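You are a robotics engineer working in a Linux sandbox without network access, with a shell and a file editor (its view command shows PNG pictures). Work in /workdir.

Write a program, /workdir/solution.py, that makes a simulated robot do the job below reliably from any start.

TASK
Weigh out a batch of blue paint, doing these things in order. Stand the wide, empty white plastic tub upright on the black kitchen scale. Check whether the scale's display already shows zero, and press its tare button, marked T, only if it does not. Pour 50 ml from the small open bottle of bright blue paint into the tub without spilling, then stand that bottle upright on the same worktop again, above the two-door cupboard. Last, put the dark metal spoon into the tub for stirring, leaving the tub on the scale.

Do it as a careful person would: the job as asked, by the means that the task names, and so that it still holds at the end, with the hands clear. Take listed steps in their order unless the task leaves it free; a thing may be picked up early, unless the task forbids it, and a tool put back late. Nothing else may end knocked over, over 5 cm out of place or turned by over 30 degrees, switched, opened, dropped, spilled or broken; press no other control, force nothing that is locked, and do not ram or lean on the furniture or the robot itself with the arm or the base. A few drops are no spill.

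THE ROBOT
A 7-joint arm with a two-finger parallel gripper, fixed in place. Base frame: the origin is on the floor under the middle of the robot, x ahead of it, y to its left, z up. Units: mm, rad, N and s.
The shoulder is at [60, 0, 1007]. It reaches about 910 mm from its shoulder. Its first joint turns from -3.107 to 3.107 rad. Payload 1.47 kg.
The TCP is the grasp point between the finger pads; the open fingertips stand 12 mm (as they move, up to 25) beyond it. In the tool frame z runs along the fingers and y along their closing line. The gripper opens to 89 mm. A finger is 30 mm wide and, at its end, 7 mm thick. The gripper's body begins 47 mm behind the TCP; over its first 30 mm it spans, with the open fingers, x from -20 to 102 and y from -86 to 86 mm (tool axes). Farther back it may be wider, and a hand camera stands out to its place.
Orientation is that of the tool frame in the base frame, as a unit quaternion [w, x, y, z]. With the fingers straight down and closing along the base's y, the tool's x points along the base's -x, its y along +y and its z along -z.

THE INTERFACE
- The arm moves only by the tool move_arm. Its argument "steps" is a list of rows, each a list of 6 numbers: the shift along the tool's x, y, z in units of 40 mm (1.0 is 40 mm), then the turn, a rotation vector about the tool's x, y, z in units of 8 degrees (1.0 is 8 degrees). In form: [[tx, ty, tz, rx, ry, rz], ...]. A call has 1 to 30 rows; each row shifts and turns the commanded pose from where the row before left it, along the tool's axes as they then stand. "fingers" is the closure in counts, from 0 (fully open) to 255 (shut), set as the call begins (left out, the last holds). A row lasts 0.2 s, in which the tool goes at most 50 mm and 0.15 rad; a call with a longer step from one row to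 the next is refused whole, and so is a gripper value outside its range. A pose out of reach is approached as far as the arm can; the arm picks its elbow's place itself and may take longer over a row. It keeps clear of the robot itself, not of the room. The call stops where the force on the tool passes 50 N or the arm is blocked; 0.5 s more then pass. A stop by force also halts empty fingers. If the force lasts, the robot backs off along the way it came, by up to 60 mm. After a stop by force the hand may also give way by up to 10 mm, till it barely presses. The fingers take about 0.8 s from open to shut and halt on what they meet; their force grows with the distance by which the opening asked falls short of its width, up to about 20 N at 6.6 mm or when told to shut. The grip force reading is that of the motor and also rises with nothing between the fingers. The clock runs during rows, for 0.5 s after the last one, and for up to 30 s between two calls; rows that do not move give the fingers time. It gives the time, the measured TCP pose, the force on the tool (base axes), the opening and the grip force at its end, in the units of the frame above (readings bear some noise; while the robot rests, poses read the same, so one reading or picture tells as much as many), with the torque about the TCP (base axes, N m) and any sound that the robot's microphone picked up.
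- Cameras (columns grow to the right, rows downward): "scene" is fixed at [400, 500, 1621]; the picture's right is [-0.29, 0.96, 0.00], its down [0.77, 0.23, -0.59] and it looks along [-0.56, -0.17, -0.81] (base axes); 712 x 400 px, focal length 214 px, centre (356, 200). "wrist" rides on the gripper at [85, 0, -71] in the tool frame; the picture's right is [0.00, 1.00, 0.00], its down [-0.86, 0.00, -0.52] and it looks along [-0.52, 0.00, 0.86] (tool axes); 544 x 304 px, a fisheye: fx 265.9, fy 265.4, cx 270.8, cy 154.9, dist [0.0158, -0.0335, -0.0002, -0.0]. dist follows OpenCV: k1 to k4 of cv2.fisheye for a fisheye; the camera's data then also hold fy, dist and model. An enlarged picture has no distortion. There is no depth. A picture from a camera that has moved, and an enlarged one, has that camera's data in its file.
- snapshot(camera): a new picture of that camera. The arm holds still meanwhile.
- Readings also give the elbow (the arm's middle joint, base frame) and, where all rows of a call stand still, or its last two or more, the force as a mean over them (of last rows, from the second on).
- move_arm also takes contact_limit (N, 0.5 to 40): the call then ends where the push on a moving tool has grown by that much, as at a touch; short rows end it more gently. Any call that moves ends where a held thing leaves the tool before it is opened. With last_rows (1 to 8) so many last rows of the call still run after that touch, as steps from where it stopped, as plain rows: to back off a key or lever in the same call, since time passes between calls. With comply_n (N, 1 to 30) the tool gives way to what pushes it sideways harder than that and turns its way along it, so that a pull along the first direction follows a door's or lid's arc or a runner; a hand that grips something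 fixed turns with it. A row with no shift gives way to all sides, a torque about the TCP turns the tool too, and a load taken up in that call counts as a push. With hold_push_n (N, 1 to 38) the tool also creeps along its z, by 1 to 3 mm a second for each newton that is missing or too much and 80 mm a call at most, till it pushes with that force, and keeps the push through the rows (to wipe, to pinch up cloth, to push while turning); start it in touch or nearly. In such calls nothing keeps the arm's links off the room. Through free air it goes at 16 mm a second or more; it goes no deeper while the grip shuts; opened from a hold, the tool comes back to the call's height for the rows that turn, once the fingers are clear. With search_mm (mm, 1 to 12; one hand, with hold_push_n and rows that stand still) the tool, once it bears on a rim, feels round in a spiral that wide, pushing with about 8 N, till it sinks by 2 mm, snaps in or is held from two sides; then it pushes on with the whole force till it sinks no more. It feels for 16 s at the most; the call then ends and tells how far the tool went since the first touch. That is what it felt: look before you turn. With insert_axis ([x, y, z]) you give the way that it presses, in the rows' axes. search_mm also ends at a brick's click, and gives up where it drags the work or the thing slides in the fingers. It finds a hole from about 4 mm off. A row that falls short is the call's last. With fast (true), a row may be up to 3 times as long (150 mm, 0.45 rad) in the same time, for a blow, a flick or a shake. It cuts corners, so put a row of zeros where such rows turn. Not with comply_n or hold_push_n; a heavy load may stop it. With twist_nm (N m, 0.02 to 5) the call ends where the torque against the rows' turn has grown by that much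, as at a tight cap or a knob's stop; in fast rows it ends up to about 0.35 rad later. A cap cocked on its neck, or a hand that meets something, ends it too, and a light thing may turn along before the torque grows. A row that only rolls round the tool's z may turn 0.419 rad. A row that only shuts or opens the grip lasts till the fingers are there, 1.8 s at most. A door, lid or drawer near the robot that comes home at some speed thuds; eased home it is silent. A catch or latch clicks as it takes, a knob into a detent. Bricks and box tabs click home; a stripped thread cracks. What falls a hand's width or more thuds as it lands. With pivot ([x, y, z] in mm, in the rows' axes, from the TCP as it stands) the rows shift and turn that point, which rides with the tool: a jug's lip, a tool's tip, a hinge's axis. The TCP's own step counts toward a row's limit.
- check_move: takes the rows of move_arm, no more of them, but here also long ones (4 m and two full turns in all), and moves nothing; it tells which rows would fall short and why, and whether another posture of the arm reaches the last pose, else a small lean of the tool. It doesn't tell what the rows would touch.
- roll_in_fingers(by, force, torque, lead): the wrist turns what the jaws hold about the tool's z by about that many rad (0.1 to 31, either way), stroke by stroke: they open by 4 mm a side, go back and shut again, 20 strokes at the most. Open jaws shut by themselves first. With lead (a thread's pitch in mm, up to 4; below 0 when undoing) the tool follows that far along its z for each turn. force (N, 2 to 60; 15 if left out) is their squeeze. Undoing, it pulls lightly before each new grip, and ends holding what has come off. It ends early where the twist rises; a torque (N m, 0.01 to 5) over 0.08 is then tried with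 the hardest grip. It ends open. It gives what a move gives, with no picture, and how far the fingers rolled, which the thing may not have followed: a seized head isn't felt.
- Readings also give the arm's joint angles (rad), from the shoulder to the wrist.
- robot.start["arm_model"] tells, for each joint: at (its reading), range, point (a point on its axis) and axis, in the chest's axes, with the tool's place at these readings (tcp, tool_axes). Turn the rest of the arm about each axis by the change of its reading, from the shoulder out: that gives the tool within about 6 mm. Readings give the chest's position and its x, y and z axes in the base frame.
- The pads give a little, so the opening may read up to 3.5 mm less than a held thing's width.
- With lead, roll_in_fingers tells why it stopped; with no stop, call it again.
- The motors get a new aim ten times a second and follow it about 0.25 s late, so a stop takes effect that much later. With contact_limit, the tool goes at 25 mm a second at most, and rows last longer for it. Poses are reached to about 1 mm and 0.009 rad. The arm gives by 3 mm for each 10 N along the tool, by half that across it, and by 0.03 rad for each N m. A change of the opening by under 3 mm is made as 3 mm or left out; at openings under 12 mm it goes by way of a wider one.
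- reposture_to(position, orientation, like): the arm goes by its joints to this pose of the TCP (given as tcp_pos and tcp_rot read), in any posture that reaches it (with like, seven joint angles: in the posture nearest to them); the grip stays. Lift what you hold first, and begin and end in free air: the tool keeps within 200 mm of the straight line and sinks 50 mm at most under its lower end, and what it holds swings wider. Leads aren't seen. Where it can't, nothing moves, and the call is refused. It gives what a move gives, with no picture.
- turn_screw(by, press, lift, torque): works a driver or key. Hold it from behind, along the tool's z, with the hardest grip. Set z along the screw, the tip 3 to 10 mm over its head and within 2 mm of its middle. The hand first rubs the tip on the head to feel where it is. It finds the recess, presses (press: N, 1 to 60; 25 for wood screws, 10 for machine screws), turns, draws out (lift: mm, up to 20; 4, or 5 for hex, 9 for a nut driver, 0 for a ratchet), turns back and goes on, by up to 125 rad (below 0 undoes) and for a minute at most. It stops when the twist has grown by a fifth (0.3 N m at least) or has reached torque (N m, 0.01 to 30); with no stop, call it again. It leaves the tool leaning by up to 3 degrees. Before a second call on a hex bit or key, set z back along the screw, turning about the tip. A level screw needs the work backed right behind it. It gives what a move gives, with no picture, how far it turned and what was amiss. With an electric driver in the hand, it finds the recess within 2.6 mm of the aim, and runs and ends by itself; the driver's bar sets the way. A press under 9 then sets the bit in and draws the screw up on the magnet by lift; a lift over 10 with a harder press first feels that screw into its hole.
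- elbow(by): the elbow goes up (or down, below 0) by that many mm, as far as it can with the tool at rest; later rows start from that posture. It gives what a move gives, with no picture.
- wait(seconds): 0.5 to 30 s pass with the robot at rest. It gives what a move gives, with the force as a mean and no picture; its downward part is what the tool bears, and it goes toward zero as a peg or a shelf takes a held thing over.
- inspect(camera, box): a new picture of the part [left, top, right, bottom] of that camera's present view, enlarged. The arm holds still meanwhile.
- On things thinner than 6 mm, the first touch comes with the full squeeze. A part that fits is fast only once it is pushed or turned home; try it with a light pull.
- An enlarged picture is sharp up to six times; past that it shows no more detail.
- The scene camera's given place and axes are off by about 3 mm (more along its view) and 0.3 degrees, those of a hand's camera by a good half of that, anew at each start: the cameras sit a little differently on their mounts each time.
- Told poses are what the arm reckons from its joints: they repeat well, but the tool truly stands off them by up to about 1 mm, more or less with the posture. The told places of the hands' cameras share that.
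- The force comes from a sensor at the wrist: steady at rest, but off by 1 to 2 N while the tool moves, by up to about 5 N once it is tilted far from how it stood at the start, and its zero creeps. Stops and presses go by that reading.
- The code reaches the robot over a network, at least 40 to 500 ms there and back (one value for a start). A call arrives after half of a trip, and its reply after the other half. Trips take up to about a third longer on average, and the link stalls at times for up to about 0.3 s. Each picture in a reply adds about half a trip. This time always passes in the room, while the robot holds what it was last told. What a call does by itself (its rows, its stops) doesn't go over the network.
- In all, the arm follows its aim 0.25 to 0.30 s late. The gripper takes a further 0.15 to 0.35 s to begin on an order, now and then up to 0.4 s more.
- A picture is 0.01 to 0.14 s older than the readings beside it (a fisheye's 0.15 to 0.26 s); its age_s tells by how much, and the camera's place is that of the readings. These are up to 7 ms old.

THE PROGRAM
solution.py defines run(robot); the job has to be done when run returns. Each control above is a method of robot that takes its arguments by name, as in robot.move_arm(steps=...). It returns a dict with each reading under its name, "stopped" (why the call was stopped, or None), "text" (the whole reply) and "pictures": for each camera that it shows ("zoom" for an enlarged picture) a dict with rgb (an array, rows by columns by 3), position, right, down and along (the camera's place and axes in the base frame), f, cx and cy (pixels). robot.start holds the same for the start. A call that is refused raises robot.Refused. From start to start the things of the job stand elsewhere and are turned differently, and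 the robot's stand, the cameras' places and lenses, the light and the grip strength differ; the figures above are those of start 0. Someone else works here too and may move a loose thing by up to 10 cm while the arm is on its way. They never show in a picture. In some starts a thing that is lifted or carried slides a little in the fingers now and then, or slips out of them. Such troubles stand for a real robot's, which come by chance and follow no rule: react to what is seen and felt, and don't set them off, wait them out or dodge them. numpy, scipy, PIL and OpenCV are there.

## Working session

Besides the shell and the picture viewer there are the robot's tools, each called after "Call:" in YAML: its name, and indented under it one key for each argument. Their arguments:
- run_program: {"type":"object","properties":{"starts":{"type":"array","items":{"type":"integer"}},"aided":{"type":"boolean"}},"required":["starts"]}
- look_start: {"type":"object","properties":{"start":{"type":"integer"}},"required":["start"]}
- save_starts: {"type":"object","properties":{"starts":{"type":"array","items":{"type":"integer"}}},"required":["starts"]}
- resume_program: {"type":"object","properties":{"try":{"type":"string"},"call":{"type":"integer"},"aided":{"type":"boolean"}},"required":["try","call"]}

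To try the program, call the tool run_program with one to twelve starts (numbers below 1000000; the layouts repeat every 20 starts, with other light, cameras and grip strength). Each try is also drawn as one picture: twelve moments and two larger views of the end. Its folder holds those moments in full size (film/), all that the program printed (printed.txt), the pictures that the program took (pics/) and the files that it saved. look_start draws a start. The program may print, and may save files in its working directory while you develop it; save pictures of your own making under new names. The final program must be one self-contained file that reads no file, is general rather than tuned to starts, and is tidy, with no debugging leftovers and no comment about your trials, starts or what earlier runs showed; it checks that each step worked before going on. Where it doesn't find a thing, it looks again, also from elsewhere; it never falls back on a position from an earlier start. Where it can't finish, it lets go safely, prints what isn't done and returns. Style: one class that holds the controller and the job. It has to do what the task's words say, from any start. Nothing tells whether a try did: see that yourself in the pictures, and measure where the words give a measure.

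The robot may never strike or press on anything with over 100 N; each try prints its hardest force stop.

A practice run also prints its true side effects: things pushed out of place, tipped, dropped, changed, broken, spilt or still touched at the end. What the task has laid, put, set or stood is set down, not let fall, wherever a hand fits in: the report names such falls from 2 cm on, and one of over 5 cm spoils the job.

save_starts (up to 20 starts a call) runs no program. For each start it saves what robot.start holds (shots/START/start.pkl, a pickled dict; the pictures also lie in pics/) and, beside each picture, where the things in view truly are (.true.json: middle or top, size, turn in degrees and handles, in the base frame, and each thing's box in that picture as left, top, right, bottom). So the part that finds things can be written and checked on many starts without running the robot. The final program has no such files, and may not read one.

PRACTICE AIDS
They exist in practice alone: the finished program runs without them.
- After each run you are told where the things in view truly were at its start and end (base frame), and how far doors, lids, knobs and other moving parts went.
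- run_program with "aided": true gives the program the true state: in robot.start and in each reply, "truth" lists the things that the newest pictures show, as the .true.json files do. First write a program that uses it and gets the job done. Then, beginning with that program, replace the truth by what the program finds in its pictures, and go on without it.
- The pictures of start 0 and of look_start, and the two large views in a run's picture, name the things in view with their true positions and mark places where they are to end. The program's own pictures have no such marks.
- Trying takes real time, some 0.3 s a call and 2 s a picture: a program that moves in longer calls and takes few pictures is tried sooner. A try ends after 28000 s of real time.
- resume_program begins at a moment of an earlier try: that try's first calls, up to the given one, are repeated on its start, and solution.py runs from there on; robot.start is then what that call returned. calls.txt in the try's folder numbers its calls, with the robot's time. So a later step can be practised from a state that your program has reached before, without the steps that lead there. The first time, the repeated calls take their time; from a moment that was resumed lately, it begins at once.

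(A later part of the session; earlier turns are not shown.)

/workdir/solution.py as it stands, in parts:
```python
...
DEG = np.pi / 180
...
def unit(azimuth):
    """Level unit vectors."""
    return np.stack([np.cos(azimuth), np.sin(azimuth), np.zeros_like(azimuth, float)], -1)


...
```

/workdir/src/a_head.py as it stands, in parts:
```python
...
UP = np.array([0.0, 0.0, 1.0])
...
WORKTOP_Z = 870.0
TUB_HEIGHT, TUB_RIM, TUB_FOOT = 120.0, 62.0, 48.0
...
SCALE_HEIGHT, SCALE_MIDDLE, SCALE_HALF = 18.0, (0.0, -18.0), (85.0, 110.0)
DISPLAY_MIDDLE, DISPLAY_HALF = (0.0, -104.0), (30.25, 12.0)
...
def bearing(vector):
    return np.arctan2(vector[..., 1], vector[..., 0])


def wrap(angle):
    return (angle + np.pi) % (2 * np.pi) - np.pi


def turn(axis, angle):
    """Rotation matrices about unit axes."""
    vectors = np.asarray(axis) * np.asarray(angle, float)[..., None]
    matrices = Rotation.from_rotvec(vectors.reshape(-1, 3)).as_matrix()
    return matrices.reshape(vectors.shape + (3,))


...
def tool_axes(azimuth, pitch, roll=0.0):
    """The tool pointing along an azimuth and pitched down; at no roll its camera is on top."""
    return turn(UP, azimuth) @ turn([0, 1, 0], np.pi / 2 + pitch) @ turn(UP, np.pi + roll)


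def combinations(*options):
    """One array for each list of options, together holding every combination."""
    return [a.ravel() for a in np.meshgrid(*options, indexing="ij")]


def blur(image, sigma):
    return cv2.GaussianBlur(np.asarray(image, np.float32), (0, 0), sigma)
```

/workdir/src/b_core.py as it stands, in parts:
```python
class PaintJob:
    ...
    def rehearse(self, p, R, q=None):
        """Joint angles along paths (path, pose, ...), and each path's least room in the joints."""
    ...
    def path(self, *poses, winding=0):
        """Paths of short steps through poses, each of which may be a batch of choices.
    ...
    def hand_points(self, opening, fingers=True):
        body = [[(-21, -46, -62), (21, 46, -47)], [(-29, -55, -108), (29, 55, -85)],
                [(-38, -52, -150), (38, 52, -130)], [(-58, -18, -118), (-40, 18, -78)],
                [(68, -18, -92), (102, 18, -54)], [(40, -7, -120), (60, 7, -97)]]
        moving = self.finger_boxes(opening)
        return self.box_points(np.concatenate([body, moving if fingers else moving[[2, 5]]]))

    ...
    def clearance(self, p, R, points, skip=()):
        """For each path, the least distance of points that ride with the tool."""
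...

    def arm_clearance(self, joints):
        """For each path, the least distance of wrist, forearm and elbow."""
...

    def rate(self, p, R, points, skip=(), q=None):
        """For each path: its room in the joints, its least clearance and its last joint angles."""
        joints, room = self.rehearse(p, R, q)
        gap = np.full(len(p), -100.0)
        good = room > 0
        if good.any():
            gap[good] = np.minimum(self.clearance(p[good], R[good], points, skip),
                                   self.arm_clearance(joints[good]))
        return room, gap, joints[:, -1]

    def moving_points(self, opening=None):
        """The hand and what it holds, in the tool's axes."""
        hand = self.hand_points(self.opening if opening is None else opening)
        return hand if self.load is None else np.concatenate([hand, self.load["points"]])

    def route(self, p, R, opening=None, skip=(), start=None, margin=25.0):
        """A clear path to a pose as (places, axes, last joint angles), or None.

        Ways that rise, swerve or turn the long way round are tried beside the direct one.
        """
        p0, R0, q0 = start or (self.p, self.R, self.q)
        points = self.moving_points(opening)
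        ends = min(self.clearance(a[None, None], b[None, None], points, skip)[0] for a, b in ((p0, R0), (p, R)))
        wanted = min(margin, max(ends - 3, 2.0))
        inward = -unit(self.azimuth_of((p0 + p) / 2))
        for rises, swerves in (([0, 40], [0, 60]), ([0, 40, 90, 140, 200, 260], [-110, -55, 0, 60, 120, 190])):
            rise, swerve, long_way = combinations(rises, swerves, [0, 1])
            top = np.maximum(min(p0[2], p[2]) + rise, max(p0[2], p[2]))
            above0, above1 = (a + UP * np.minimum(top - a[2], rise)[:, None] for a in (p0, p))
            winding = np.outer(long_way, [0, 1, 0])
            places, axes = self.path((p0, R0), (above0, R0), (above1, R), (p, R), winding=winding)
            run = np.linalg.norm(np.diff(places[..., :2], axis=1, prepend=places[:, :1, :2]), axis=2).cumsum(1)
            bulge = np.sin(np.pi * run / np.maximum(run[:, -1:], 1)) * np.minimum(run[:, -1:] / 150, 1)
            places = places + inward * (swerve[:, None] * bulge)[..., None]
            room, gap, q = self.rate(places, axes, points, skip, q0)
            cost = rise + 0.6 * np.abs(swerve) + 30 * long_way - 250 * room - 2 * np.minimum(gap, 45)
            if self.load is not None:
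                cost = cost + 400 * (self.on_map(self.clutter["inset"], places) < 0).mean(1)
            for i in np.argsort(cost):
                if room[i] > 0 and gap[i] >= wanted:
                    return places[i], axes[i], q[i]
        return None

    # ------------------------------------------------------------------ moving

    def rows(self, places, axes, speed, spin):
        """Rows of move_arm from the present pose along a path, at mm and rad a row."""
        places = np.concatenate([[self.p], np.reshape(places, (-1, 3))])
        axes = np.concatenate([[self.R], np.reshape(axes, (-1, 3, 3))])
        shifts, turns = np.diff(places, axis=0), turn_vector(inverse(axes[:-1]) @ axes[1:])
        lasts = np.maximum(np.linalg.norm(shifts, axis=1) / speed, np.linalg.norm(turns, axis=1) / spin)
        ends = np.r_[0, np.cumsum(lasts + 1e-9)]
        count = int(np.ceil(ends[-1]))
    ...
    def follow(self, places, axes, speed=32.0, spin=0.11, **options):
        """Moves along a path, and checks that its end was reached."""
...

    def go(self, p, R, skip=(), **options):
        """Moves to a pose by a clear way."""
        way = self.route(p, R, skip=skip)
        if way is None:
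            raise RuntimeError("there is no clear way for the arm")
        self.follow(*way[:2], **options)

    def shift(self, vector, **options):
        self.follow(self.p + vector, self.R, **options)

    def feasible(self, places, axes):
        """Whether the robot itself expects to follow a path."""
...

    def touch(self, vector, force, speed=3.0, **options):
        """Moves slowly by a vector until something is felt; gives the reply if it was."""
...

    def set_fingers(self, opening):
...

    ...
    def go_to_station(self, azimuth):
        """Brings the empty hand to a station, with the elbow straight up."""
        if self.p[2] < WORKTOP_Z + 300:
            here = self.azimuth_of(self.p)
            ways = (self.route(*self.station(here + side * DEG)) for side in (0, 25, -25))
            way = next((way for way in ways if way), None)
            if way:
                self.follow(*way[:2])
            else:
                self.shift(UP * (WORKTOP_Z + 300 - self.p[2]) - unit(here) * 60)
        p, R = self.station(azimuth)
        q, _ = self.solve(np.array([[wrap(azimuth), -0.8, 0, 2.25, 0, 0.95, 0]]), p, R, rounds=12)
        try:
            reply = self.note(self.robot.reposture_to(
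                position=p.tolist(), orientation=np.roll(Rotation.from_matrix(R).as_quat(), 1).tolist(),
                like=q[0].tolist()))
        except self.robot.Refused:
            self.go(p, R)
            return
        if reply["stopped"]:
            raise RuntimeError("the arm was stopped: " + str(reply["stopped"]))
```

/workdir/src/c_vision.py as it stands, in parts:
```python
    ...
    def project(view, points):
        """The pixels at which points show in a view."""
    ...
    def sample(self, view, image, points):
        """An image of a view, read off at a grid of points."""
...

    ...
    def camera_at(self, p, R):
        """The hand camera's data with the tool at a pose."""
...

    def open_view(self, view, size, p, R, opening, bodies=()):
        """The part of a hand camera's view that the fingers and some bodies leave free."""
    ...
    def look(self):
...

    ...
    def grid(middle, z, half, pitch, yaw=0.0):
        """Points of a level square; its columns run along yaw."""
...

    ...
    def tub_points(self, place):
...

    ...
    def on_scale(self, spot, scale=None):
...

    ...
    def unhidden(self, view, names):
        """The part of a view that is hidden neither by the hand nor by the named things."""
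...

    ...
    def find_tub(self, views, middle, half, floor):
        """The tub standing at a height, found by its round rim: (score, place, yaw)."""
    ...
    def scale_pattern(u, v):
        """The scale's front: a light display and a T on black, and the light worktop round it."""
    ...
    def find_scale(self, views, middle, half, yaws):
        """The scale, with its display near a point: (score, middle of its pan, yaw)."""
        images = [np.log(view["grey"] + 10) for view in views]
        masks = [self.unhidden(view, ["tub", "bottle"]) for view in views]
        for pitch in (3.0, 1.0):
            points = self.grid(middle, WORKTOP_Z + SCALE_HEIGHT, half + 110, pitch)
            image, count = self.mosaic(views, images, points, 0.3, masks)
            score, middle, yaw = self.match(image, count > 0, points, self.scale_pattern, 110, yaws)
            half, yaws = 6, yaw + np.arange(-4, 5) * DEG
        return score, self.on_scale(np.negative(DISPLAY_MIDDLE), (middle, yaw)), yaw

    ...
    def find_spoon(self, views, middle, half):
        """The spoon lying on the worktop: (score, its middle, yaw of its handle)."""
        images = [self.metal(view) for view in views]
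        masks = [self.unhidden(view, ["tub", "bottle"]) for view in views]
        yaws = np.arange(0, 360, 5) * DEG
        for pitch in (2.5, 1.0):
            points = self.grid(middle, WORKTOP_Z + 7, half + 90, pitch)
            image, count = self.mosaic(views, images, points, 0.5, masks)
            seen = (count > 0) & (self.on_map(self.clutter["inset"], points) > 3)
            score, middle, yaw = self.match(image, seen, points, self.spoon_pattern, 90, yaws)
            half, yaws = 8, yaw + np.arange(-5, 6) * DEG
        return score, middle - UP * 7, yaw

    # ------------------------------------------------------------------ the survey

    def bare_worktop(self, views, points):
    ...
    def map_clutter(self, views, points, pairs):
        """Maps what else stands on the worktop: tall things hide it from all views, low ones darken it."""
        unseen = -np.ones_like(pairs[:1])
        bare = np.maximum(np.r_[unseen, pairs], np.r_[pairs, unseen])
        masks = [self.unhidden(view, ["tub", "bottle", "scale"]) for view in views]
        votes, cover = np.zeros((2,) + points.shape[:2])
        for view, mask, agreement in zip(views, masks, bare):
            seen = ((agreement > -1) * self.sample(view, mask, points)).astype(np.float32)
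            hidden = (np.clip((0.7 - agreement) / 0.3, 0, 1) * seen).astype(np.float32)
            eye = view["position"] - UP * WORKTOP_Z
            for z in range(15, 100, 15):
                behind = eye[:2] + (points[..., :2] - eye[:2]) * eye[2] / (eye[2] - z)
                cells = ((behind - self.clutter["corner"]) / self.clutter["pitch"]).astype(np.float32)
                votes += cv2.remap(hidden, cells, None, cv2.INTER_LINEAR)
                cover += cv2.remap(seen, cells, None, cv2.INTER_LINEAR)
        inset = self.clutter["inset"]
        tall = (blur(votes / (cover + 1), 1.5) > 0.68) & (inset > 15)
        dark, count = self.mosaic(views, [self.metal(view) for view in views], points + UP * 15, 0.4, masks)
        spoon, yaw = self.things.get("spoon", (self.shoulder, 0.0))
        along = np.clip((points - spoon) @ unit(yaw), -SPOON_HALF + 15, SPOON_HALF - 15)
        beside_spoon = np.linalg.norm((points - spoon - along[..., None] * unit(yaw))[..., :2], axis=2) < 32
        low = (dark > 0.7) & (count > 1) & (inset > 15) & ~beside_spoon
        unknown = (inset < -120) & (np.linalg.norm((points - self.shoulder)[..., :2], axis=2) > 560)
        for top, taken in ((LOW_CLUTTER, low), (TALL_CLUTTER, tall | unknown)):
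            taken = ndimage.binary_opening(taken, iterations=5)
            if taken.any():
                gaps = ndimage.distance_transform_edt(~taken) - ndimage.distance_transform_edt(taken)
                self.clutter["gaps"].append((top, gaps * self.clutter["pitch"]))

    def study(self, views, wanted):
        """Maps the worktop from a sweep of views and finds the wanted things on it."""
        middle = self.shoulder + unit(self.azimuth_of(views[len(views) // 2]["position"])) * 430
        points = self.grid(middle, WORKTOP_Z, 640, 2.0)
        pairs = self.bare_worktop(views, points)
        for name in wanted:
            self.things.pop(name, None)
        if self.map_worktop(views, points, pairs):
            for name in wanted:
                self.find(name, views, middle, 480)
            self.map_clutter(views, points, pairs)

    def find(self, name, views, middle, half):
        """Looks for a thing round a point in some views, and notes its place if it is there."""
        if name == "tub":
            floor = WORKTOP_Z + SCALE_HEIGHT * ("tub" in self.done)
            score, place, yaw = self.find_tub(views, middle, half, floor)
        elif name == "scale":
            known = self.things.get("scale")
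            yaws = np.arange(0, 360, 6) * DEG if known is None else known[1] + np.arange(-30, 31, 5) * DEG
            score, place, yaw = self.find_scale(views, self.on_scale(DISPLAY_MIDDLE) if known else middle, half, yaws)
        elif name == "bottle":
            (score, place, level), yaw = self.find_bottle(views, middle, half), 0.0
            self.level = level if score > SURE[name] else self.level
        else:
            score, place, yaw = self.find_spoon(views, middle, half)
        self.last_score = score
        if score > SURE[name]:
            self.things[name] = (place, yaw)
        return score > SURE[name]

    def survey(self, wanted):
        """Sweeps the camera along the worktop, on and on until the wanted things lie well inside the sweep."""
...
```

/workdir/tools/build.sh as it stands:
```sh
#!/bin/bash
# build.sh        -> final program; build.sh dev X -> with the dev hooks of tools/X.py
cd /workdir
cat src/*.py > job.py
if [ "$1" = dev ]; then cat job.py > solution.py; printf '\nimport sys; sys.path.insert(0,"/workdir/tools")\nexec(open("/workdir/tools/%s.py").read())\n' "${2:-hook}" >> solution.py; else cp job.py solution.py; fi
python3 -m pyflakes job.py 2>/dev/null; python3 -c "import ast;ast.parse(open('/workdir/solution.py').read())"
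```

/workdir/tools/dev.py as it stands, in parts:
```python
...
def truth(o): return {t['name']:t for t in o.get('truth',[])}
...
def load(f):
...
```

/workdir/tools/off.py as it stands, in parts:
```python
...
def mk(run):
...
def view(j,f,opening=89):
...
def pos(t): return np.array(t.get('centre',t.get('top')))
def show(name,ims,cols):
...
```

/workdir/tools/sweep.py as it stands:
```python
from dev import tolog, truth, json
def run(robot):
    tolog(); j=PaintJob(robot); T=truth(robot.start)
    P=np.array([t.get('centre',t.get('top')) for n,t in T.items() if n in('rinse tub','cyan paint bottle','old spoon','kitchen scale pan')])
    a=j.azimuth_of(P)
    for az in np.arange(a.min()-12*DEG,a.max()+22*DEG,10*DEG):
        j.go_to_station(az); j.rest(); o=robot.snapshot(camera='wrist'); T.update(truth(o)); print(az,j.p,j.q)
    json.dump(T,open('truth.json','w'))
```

View /workdir/view/a.png

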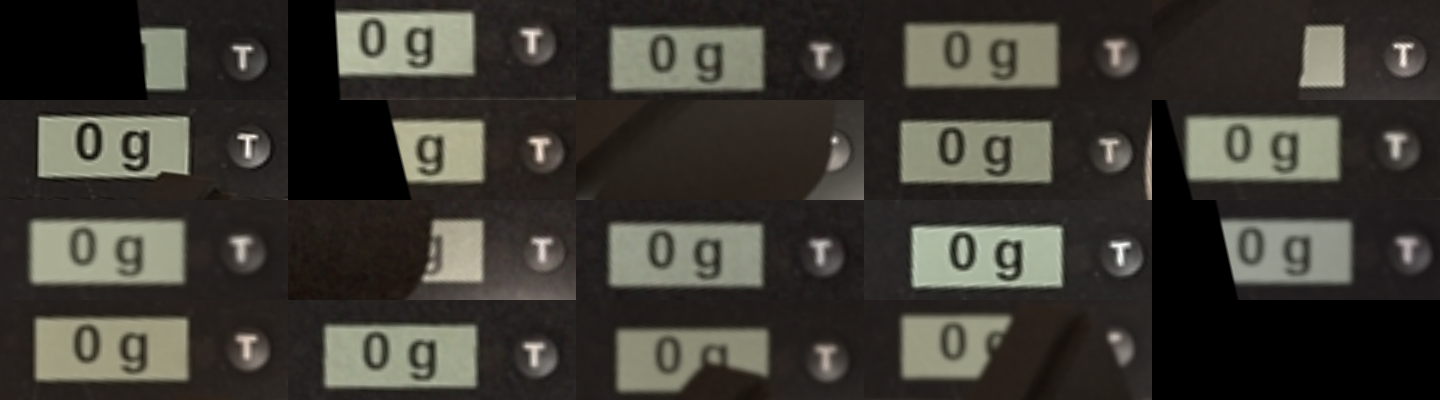

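```bash
cd /workdir && sed -i 's/for pitch in (3.0, 1.0):/for pitch in (4.0, 1.0):/; s/half, yaws = 6, yaw + np.arange(-4, 5) \* DEG/half, yaws = 8, yaw + np.arange(-6, 7) * DEG/; s/yaws = np.arange(0, 360, 5) \* DEG/yaws = np.arange(0, 360, 6) * DEG/; s/for pitch in (2.5, 1.0):/for pitch in (3.2, 1.0):/; s/np.arange(0, 360, 6) \* DEG if known/np.arange(0, 360, 8) * DEG if known/; s/self.find(name, views, middle, 480)/self.find(name, views, middle, 430)/' src/c_vision.py && bash tools/build.sh dev sweep && ls runs/007_start0/pics | grep png | tr '\n' ' '; cat runs/007_start0/solution.py | tail -45; cat > /tmp/t6.py <<'EOF'
from off import *
j=mk('runs/007_start0'); ims=[]
fs=sorted(glob.glob('runs/007_start0/pics/*wrist.png'))
for f in [fs[1],fs[2],fs[len(fs)//2],fs[-2]]:
    v=view(j,f,48); im=np.clip(v['rgb'][...,::-1]*1.6,0,255).astype(np.uint8).copy()
    c,_=cv2.findContours(v['free'],cv2.RETR_LIST,cv2.CHAIN_APPROX_NONE); cv2.drawContours(im,c,-1,(0,0,255),1); ims.append(cv2.resize(im,None,fx=1.4,fy=1.4))
show('a',ims,2)
for n in range(20,40):
    for r in glob.glob(f'runs/009_start{n}')+glob.glob(f'runs/010_start{n}'):
        s=load(r+'/pics/000_scene'); t=json.load(open(r+'/truth.json'))['kitchen scale pan']; d=s['position']-pos(t); y=t['yaw']*DEG
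        print(n,np.array([d@unit(y),d@unit(y+np.pi/2),d[2]]).round(),s['f'],end=' | ')
EOF
./py /tmp/t6.py
```

```text
035_wrist.png 038_wrist.png 042_wrist.png 047_wrist.png 048_scene.png 050_wrist.png 051_zoom.png 054_wrist.png 055_zoom.png 057_wrist.png 058_zoom.png 061_wrist.png 062_zoom.png 064_wrist.png 065_zoom.png 068_wrist.png 069_zoom.png 071_wrist.png 072_zoom.png 075_wrist.png 076_zoom.png 078_wrist.png 079_zoom.png 082_wrist.png 083_zoom.png 085_wrist.png 086_zoom.png 091_wrist.png 098_wrist.png 099_scene.png import sys; sys.path.insert(0,'/workdir/tools')
from dev import *
from kin import Kin
def run(robot):
    tolog()
    c=C(robot); print(c.p, robot.start.keys())
    pan=np.array([212,619,888.]); bot=np.array([366,462,870.]); disp=np.array([213,619,888.])+U(D(225))*100
    al=D(45); R=side(D(105),al,-1); G=bot+Z*72
    c.path([([250,420,1130],down(D(100))),([300,400,1130],down(D(10))),(G-R[:,2]*80+Z*100,R)],fingers=0)
    c.go(G-R[:,2]*80,R);robot.snapshot(camera='wrist')
    c.go(G,R,step=15,still=3);robot.snapshot(camera='wrist'); print(c.o.get('mean force'))
    c.grip(255,6)
    c.go(G+Z*50,R,step=10,still=4); print(c.o.get('mean force'),c.o['torque']); print(truth(robot.snapshot(camera='wrist')).get('cyan paint bottle'))
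    az=D(125); f=U(az)
    def pose(th,h=20):
        Rt=rot(np.cross(Z,f),D(th)); lip=pan+Z*(120+h)-f*25
        return lip-Rt@(Z*48+f*19),Rt@side(az,al,-1)
    c.go(G+Z*100,R,step=15)
    c.go(pose(0,90)[0]-f*20,pose(0)[1],step=15)
    c.path([pose(t,90-70*t/45) for t in range(5,46,5)],step=10,turn=.05)
    robot.snapshot(camera='wrist');robot.snapshot(camera='scene')
    for th in range(48,80,3):
        c.go(*pose(th),turn=.02,still=8); print(th,c.o.get('mean force'),c.o.get('heard'),truth(c.o).get('cyan paint bottle'))
        robot.snapshot(camera='wrist'); c.zoom('wrist',disp,50)
    c.path([pose(t,20) for t in range(75,44,-5)],step=10,turn=.08)
    c.path([pose(t,90-70*t/45) for t in range(40,-1,-5)],step=10,turn=.05)
    robot.snapshot(camera='wrist')
    c.go(G+Z*100,R,step=15);c.go(G+Z*10,R,step=15); c.go(G-Z*5,step=3,contact_limit=4); c.grip(0); c.go(G-R[:,2]*80)
    robot.snapshot(camera='wrist');robot.snapshot(camera='scene')
20 [ 89. -79. 733.] 232.8 | 21 [-192. -143.  733.] 282.0 | 22 [ -47. -250.  733.] 253.9 | 23 [-71.  27. 573.] 239.1 | 24 [-459.  -43.  733.] 268.5 | 25 [-163.   28.  573.] 214.5 | 26 [  25. -199.  733.] 214.5 | 27 [-584. -138.  733.] 312.2 | 29 [ 74. 185. 573.] 247.0 | 30 [ -91. -143.  733.] 272.8 | 31 [150. 105. 733.] 329.0 | 32 [ 667. -488.  733.] 223.5 | 33 [  94. -129.  733.] 214.5 | 34 [-57. -23. 733.] 230.9 | 35 [243.  48. 733.] 214.5 | 36 [-47. -78. 573.] 214.5 | 37 [ 30. 154. 733.] 274.3 | 38 [-349.  -93.  573.] 214.5 | 39 [-230.  -43.  733.] 295.3 | 
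```

View /workdir/view/a.png

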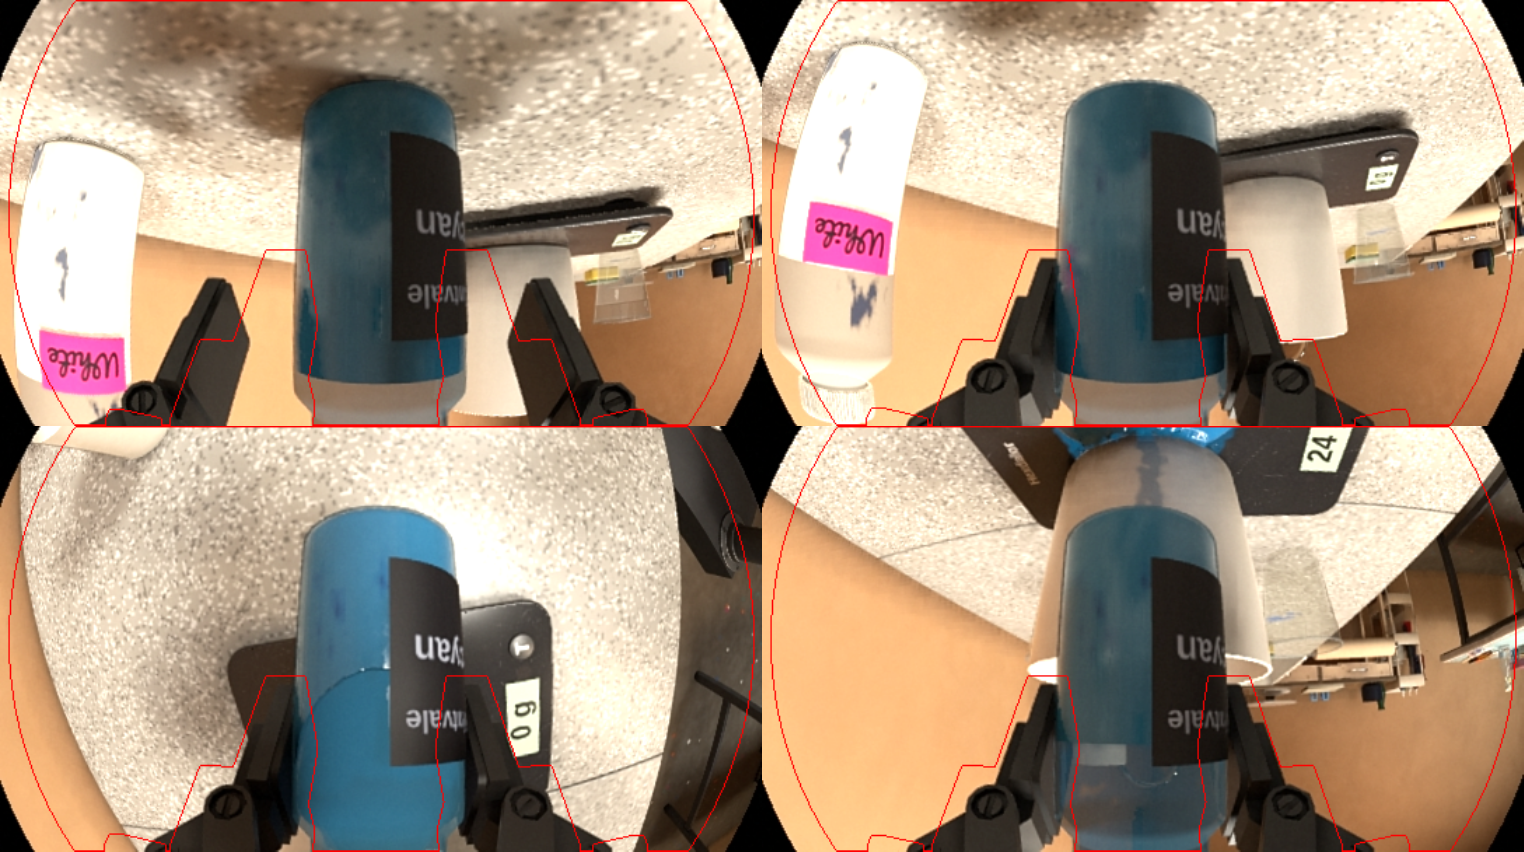

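```bash
cd /workdir && python3 - <<'EOF'
s=open('src/b_core.py').read()
# route: like + margin
s=s.replace('''    def route(self, p, R, opening=None, skip=(), start=None, margin=25.0):
        """A clear path to a pose as (places, axes, last joint angles), or None.
''','''    def route(self, p, R, skip=(), like=None, margin=25.0):
        """A clear path to a pose, ending in a posture like the given one, or None.
''')
s=s.replace('''        p0, R0, q0 = start or (self.p, self.R, self.q)
        points = self.moving_points(opening)
''','''        p0, R0, points = self.p, self.R, self.moving_points()
''')
s=s.replace('''            room, gap, q = self.rate(places, axes, points, skip, q0)
''','''            joints, room = self.rehearse(places, axes)
            if like is not None:
                room[np.abs(joints[:, -1] - like).max(1) > 1.5] = -1
            gap = self.least_gap(places, axes, joints, room > 0, points, skip)
''')
s=s.replace("return places[i], axes[i], q[i]","return places[i], axes[i]")
i=s.index("    def rate("); k=s.index("    def moving_points")
s=s[:i]+'''    def least_gap(self, p, R, joints, which, points, skip):
        """For some of the paths, the least clearance of the points and of the arm."""
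        gap = np.full(len(p), -100.0)
        if which.any():
            gap[which] = np.minimum(self.clearance(p[which], R[which], points, skip),
                                    self.arm_clearance(joints[which]))
        return gap

'''+s[k:]
s=s.replace('''    # ------------------------------------------------------------------ moving
''','''    def rank(self, poses, cost, points, skip=(), start=None, least=2.0):
        """Orders choices of a sequence of poses by cost, clearance and room in the joints.

        Gives (cost, choice, joint angles at its first pose, at its last) for those that can be done.
        """
        p0, R0, q0 = start or (self.p, self.R, self.q)
        choice = np.tile(np.flatnonzero(np.isfinite(cost)), 2)
        if not len(choice):
            return []
        long_way = np.arange(len(choice)) >= len(choice) / 2
        poses = [(p[choice], R[choice]) for p, R in poses]
        joints, room = self.rehearse(*self.path((p0, R0), poses[0], winding=long_way[:, None]), q0)
        alive = room > 0
        if not alive.any():
            return []
        choice, long_way, first = choice[alive], long_way[alive], joints[alive, -1]
        poses = [(p[alive], R[alive]) for p, R in poses]
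        joints, room = self.rehearse(*self.path(poses[0], *poses), first)
        p, R = (np.stack(part, 1) for part in zip(*poses))
        gap = self.least_gap(p, R, joints[:, ::3], room > 0, points, skip)
        total = cost[choice] + 10 * long_way + 8 / (room.clip(0) + 0.05) + 1500 / (gap.clip(0, 60) + 8)
        return [(total[i], choice[i], first[i], joints[i, -1]) for i in np.argsort(total)
                if room[i] > 0 and gap[i] >= least]

    # ------------------------------------------------------------------ moving
''')
i=s.index("    def go(self"); k=s.index("    def shift(")
s=s[:i]+'''    def go(self, p, R, skip=(), margin=25.0, **options):
        """Moves to a pose by a clear way."""
        way = self.route(p, R, skip, margin=margin)
        if way is None:
            raise RuntimeError("there is no clear way for the arm")
        self.follow(*way, **options)

    def go_to_best(self, ranking, pose, margin=25.0, **options):
        """Moves to the first pose of the best ranked choice that has a clear way, and gives that choice."""
        for _, choice, posture, _ in ranking[:8]:
            way = self.route(pose[0][choice], pose[1][choice], like=posture, margin=margin)
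            if way and self.feasible(*way):
                self.follow(*way, **options)
                return choice
        raise RuntimeError("there is no clear way for the arm")

'''+s[k:]
s=s.replace("self.follow(*way[:2])","self.follow(*way)")
open('src/b_core.py','w').write(s)

s=open('src/c_vision.py').read()
s=s.replace('''            floor = WORKTOP_Z + SCALE_HEIGHT * ("tub" in self.done)
            score, place, yaw = self.find_tub(views, middle, half, floor)
''','''            finds = [self.find_tub(views, middle, half, WORKTOP_Z + floor) for floor in (0, SCALE_HEIGHT)]
            score, place, yaw = max(finds, key=lambda find: find[0])
''')
s=s.replace("for z in range(15, 100, 15):","for z in range(25, 110, 15):")
s=s.replace("(blur(votes / (cover + 1), 1.5) > 0.68)","(blur(votes / (cover + 1), 1.5) > 0.64)")
s=s.replace('''append((top, gaps * self.clutter["pitch"]))''','''append((top, gaps * self.clutter["pitch"] - 5))''')
s=s.replace('''    # ------------------------------------------------------------------ the survey
''','''    # ------------------------------------------------------------------ the display

    def display_margin(self, p, R, opening, bodies=()):
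        """For poses of the tool, by how many px the hand camera has the display in plain view.

        The bodies ride with the tool.
        """
        camera = self.camera_at(np.zeros(3), np.eye(3))
        free = self.open_view(camera, self.lens_size, np.zeros(3), np.eye(3), opening, bodies)
        inside = ndimage.distance_transform_edt(np.pad(free, 1))[1:-1, 1:-1] - ndimage.distance_transform_edt(1 - free)
        spots = self.on_scale(np.c_[tuple(combinations([-27, -9, 9, 27], [-10, 10]))] + DISPLAY_MIDDLE)
        pixels = self.project(camera, (spots - p[:, None]) @ R)
        cells = np.clip(pixels, 0, np.subtract(self.lens_size, 1)).round().astype(int)
        margin = inside[cells[..., 1], cells[..., 0]] - np.abs(pixels - cells).max(2)
        rays = (p + R @ self.lens_place)[:, None] - spots
        if "tub" in self.things:
            at_rim = spots + rays * (TUB_HEIGHT / rays[..., 2:]).clip(0, 1)
            beside = np.linalg.norm((at_rim - self.things["tub"][0])[..., :2], axis=2) - TUB_RIM - 3
            margin = np.minimum(margin, 2 * beside)
        slant = np.arccos(rays[..., 2] / np.linalg.norm(rays, axis=2)) / DEG
        return np.minimum(margin, 2 * (58 - slant)).min(1)

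    def display_ink(self, view):
        """The display's face, straightened: how dark it is, and where it is unhidden."""
        place, yaw = self.things["scale"]
        points = self.grid(self.on_scale(DISPLAY_MIDDLE), place[2], 52, 1.0, yaw)
        seen = self.sample(view, view["free"], points) > 0.99
        image = self.sample(view, blur(view["grey"], 1.5), points)
        pattern = lambda u, v: self.scale_pattern(u, v)
        return image, seen

    # ------------------------------------------------------------------ the survey
''')
open('src/c_vision.py','w').write(s)
EOF
cat > src/d_job.py <<'EOF'

    # ------------------------------------------------------------------ picking up and setting down

    def reach_for(self, name, plan, opening):
        """Brings the open hand to a thing, looking at it again from close by until it is where it was thought.

        plan() gives a ranking and the batches of the poses to look from and to grip at.
        """
        for _ in range(5):
            if name not in self.things:
                self.survey([name])
            if abs(self.opening - opening) > 4:
                self.set_fingers(opening)
            place, yaw = self.things[name]
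            ranking, lookout, grip = plan()
            choice = self.go_to_best(ranking, lookout)
            if not self.find(name, [self.look()], place, 120):
                del self.things[name]
                continue
            moved, turned = self.things[name][0] - place, wrap(self.things[name][1] - yaw)
            if np.linalg.norm(moved) < 12 and abs(turned) < 8 * DEG:
                about = turn(UP, turned)
                return place + moved + about @ (grip[0][choice] - place), about @ grip[1][choice]
        raise RuntimeError(f"the {name} does not stay where it was seen")

    def close_in(self, p, R, back):
        """Moves straight on to a pose from that far behind it, ready to stop at a touch."""
        self.follow(p - R[:, 2] * back, R, speed=20)
        self.follow(p, R, speed=5, contact_limit=6)

    def take(self, name, points, widths, **more):
        """Shuts the fingers on a thing, which from then on rides with the tool."""
        self.set_fingers(0)
        if not widths[0] < self.opening < widths[1]:
            raise RuntimeError(f"the fingers did not shut on the {name}")
        place, _ = self.things.pop(name)
        self.load = dict(more, name=name, points=(points - self.p) @ self.R, foot=(place - self.p) @ self.R,
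                         widths=widths, home=(self.p, self.R))

    def holds(self):
        return self.load is not None and self.load["widths"][0] < self.opening < self.load["widths"][1]

    def check_grip(self):
        if not self.holds():
            raise RuntimeError(f"the {self.load['name']} has left the fingers")

    def set_down(self, p, R, opening, back):
        """Lowers what is held until it stands, with the tool near a pose, lets go and draws back."""
        self.follow(p + UP * min(14, self.p[2] - p[2]), R, speed=5, contact_limit=4)
        if not self.touch(p - UP * 12 - self.p, 3, speed=2):
            raise RuntimeError(f"the {self.load['name']} met nothing to stand on")
        self.let_go(opening, back)

    def let_go(self, opening, back):
        load, self.load = self.load, None
        place = self.p + self.R @ load["foot"]
        self.set_fingers(opening)
        self.shift(-self.R[:, 2] * back, speed=14)
        self.things[load["name"]] = (place, 0.0)

    # ------------------------------------------------------------------ the tub

    @staticmethod
    def rim_pinch(place, side, flip):
        """The tool with its fingers astride the tub's leaning wall, on one side of the rim."""
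        lean = turn(unit(side + np.pi / 2), 6 * DEG)
        return (place + unit(side) * (TUB_RIM - 3) + UP * (TUB_HEIGHT - 12),
                lean @ tool_axes(side + flip * np.pi / 2, np.pi / 2))

    def plan_tub_grip(self):
        side, flip = combinations(np.arange(0, 360, 15) * DEG, [-1, 1])
        p, R = self.rim_pinch(self.things["tub"][0], side, flip)
        lookout = (p - R[..., 2] * 75, R)
        cost = 15 * np.abs(wrap(side - self.things["scale"][1] + np.pi / 2))
        return self.rank([lookout, (p, R)], cost, self.hand_points(RIM_OPENING), ["tub"]), lookout, (p, R)

    def tub_is_on_pan(self):
        return np.linalg.norm(self.things["tub"][0] - self.things["scale"][0]) < 18

    def stand_tub_on_scale(self):
        if self.tub_is_on_pan():
            return
        self.close_in(*self.reach_for("tub", self.plan_tub_grip, RIM_OPENING), back=40)
        place = self.things["tub"][0]
        self.take("tub", self.tub_points(place), (1.5, 14), opening=RIM_OPENING)
        upright, side = self.R, bearing(self.p - place)
        self.shift(UP * (self.things["scale"][0][2] + 24 - place[2]), speed=8)
        self.check_grip()
        for _ in range(4):
            pan, yaw = self.things["scale"]
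            off = np.arange(-180, 180, 15) * DEG
            R = turn(UP, yaw - np.pi / 2 + off - side) @ upright
            p = pan - R @ self.load["foot"]
            above = (p + UP * 24, R)
            ranking = self.rank([above, (p, R)], 40 * off ** 2, self.moving_points(), ["scale"])
            choice = self.go_to_best(ranking, above, margin=18, speed=22)
            self.check_grip()
            if self.find("scale", [self.look()], pan, 120) and np.linalg.norm(self.things["scale"][0] - pan) > 12:
                continue
            break
        self.set_down(p[choice], R[choice], RIM_OPENING, back=75)
        if not (self.find("tub", [self.look()], pan, 60) and self.tub_is_on_pan()):
            raise RuntimeError("the tub is not seen standing on the pan")

    # ------------------------------------------------------------------ the tare

    def face_display(self, skip=0):
        """Moves the hand camera over the display, passing over the best few places if these were no good."""
        middle, yaw = self.on_scale(DISPLAY_MIDDLE), self.things["scale"][1]
        heading, pitch, height, aside = combinations(np.arange(-60, 61, 30) * DEG, [45 * DEG, 60 * DEG], [270, 320],
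                                                     [0, 70, -70][skip % 3:][:1])
        R = tool_axes(yaw + np.pi / 2 + heading, pitch)
        p = (self.on_scale(np.c_[aside, np.full(len(aside), -35)] + DISPLAY_MIDDLE)
             + UP * height[:, None] - R @ self.lens_place)
        cost = np.where(self.display_margin(p, R, self.opening) > 8, 0.3 * height + 10 * np.abs(heading), np.inf)
        self.go_to_best(self.rank([(p, R)], cost, self.moving_points(), least=20), (p, R))
        return middle
EOF
sed -i 's/^SURVEY_STEP = .*/&\nRIM_OPENING, BOTTLE_OPENING, SPOON_OPENING = 44.0, 74.0, 40.0/' src/a_head.py; bash tools/build.sh dev sweep
```

```text
(no output)
```

```bash
cd /workdir && cat runs/005_start0/solution.py | tail -32; grep -n "" runs/005_start0/log.txt 2>/dev/null | cut -c1-220 | tail -12; cat runs/005_start0/printed.txt | cut -c1-250 | tail -12
```

```text
from dev import *
def run(robot):
    tolog()
    c=C(robot)
    tub=np.array([296,346,870.]); pan=np.array([213,619,888.]); btn=np.array([178,506,891.]); bot=np.array([366,462,870.])
    disp=pan+U(D(225))*100
    R=down(D(150)); e=-U(D(60))
    R=rot(np.cross(Z,e),D(6))@R
    g=e*59+Z*108
    c.go(tub+g+Z*100,R,fingers=130); robot.snapshot(camera='wrist')
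    c.go(tub+g,step=15,still=3); print(c.o.get('mean force'))
    c.grip(255,6); robot.snapshot(camera='wrist')
    c.go(tub+g+Z*40,step=15,still=4); print(c.o.get('mean force'),c.o['torque']); robot.snapshot(camera='wrist'); print(truth(c.o).get('rinse tub'))
    c.go(pan+g+Z*20,step=25,still=4); print(truth(robot.snapshot(camera='wrist')).get('rinse tub'))
    c.go(pan+g-Z*10,step=3,contact_limit=3); print(c.o['text'])
    c.grip(130); c.go(c.p+Z*80)
    print(truth(robot.snapshot(camera='wrist')).get('rinse tub'))
    c.zoom('wrist',disp,50)
    R=down(D(170)); e=(btn-pan); e[2]=0; e/=np.linalg.norm(e); R=rot(np.cross(Z,e),D(20))@R
    c.go(btn-R[:,2]*150,R,fingers=255)
    c.go(btn-R[:,2]*45); robot.snapshot(camera='wrist'); c.zoom('wrist',disp,50)
    c.go(btn-R[:,2]*25+Z*12)
    c.go(btn-R[:,2]*25-Z*6,step=2,contact_limit=6); print(c.o['text']); robot.snapshot(camera='wrist')
    c.go(c.p+Z*15); c.zoom('wrist',disp,50)
    c.go(c.p-R[:,2]*130); c.zoom('wrist',disp,50)
    R=side(D(105),D(45),-1); G=bot+Z*72
    c.go(G-R[:,2]*80+Z*100,R,fingers=0)
    c.go(G-R[:,2]*80,R);robot.snapshot(camera='wrist')
    c.go(G,R,step=15,still=3);robot.snapshot(camera='wrist'); print(c.o.get('mean force'))
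    c.grip(255,6)
    c.go(G+Z*50,R,step=10,still=4); print(c.o.get('mean force'),c.o['torque']); print(truth(robot.snapshot(camera='wrist')).get('cyan paint bottle'))
    print('CALLS END')
44:stopped in row 10: the force on the tool changed by as much as was asked; the commanded pose now lies on the row's line, as far along as the tool got
45:t 31.2 go [175.8 497.9 928.3] err [-0.1 -0.2 -0.9] [-0.11  0.01 -0.  ] None F [0.4, 0.5, 0.0] op 0.0 14.4 q [1.463, -0.021, -0.113, 2.313, -0.063, 0.501, -1.571]
46:t 33.1 go [ 162.54  455.23 1049.56] err [-0.34 -0.03  0.04] [ 0.11 -0.01  0.  ] None F [0.9, 0.5, -0.2] op 0.0 14.9 q [1.443, -0.305, -0.073, 2.232, -0.075, 0.866, -1.559]
47:t 38.6 go [ 380.64  407.36 1098.57] err [-24.94  -2.66  13.13] [-1.55  2.21 -8.91] stopped in row 17: the arm was blocked (forearm on something outside); the commanded pose is now the measured one F [0.7, 0.5, -0.3] o
48:t 39.7 go [380.64 407.36 998.57] err [-23.94  -3.86 112.43] [-1.71  1.83 -8.89] stopped in row 2: the arm was blocked (forearm on something outside); the commanded pose is now the measured one F [0.5, 0.9, 0.2] op 88.
49:t 41.7 go [366. 462. 942.] err [ -3.4 -62.4 169.5] [-1.72  1.06 -9.82] stopped in row 2: the arm was blocked (forearm on something outside); the commanded pose is now the measured one F [0.6, 0.7, 0.2] op 88.3 0.1 q [
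50:None
51:grip 255 0.0 16.5 [362.6, 399.6, 1111.5] [0.62, 0.72, 0.2]
52:t 46.0 go [366. 462. 992.] err [ -3.2 -63.2 119.7] [-1.7   0.91 -9.88] stopped in row 2: the arm was blocked (forearm on something outside); the commanded pose is now the measured one F [0.6, 0.6, 0.2] op 0.0 16.3 q [
53:None [-0.1, 0.05, 0.08]
54:{'name': 'cyan paint bottle', 'centre': [366.0, 462.0, 930.0], 'size': [49.0, 49.0, 120.0], 'yaw': -11.0, 'tilt': 0, 'foot_top_z': [870.0, 990.0]}
55:CALLS END
```

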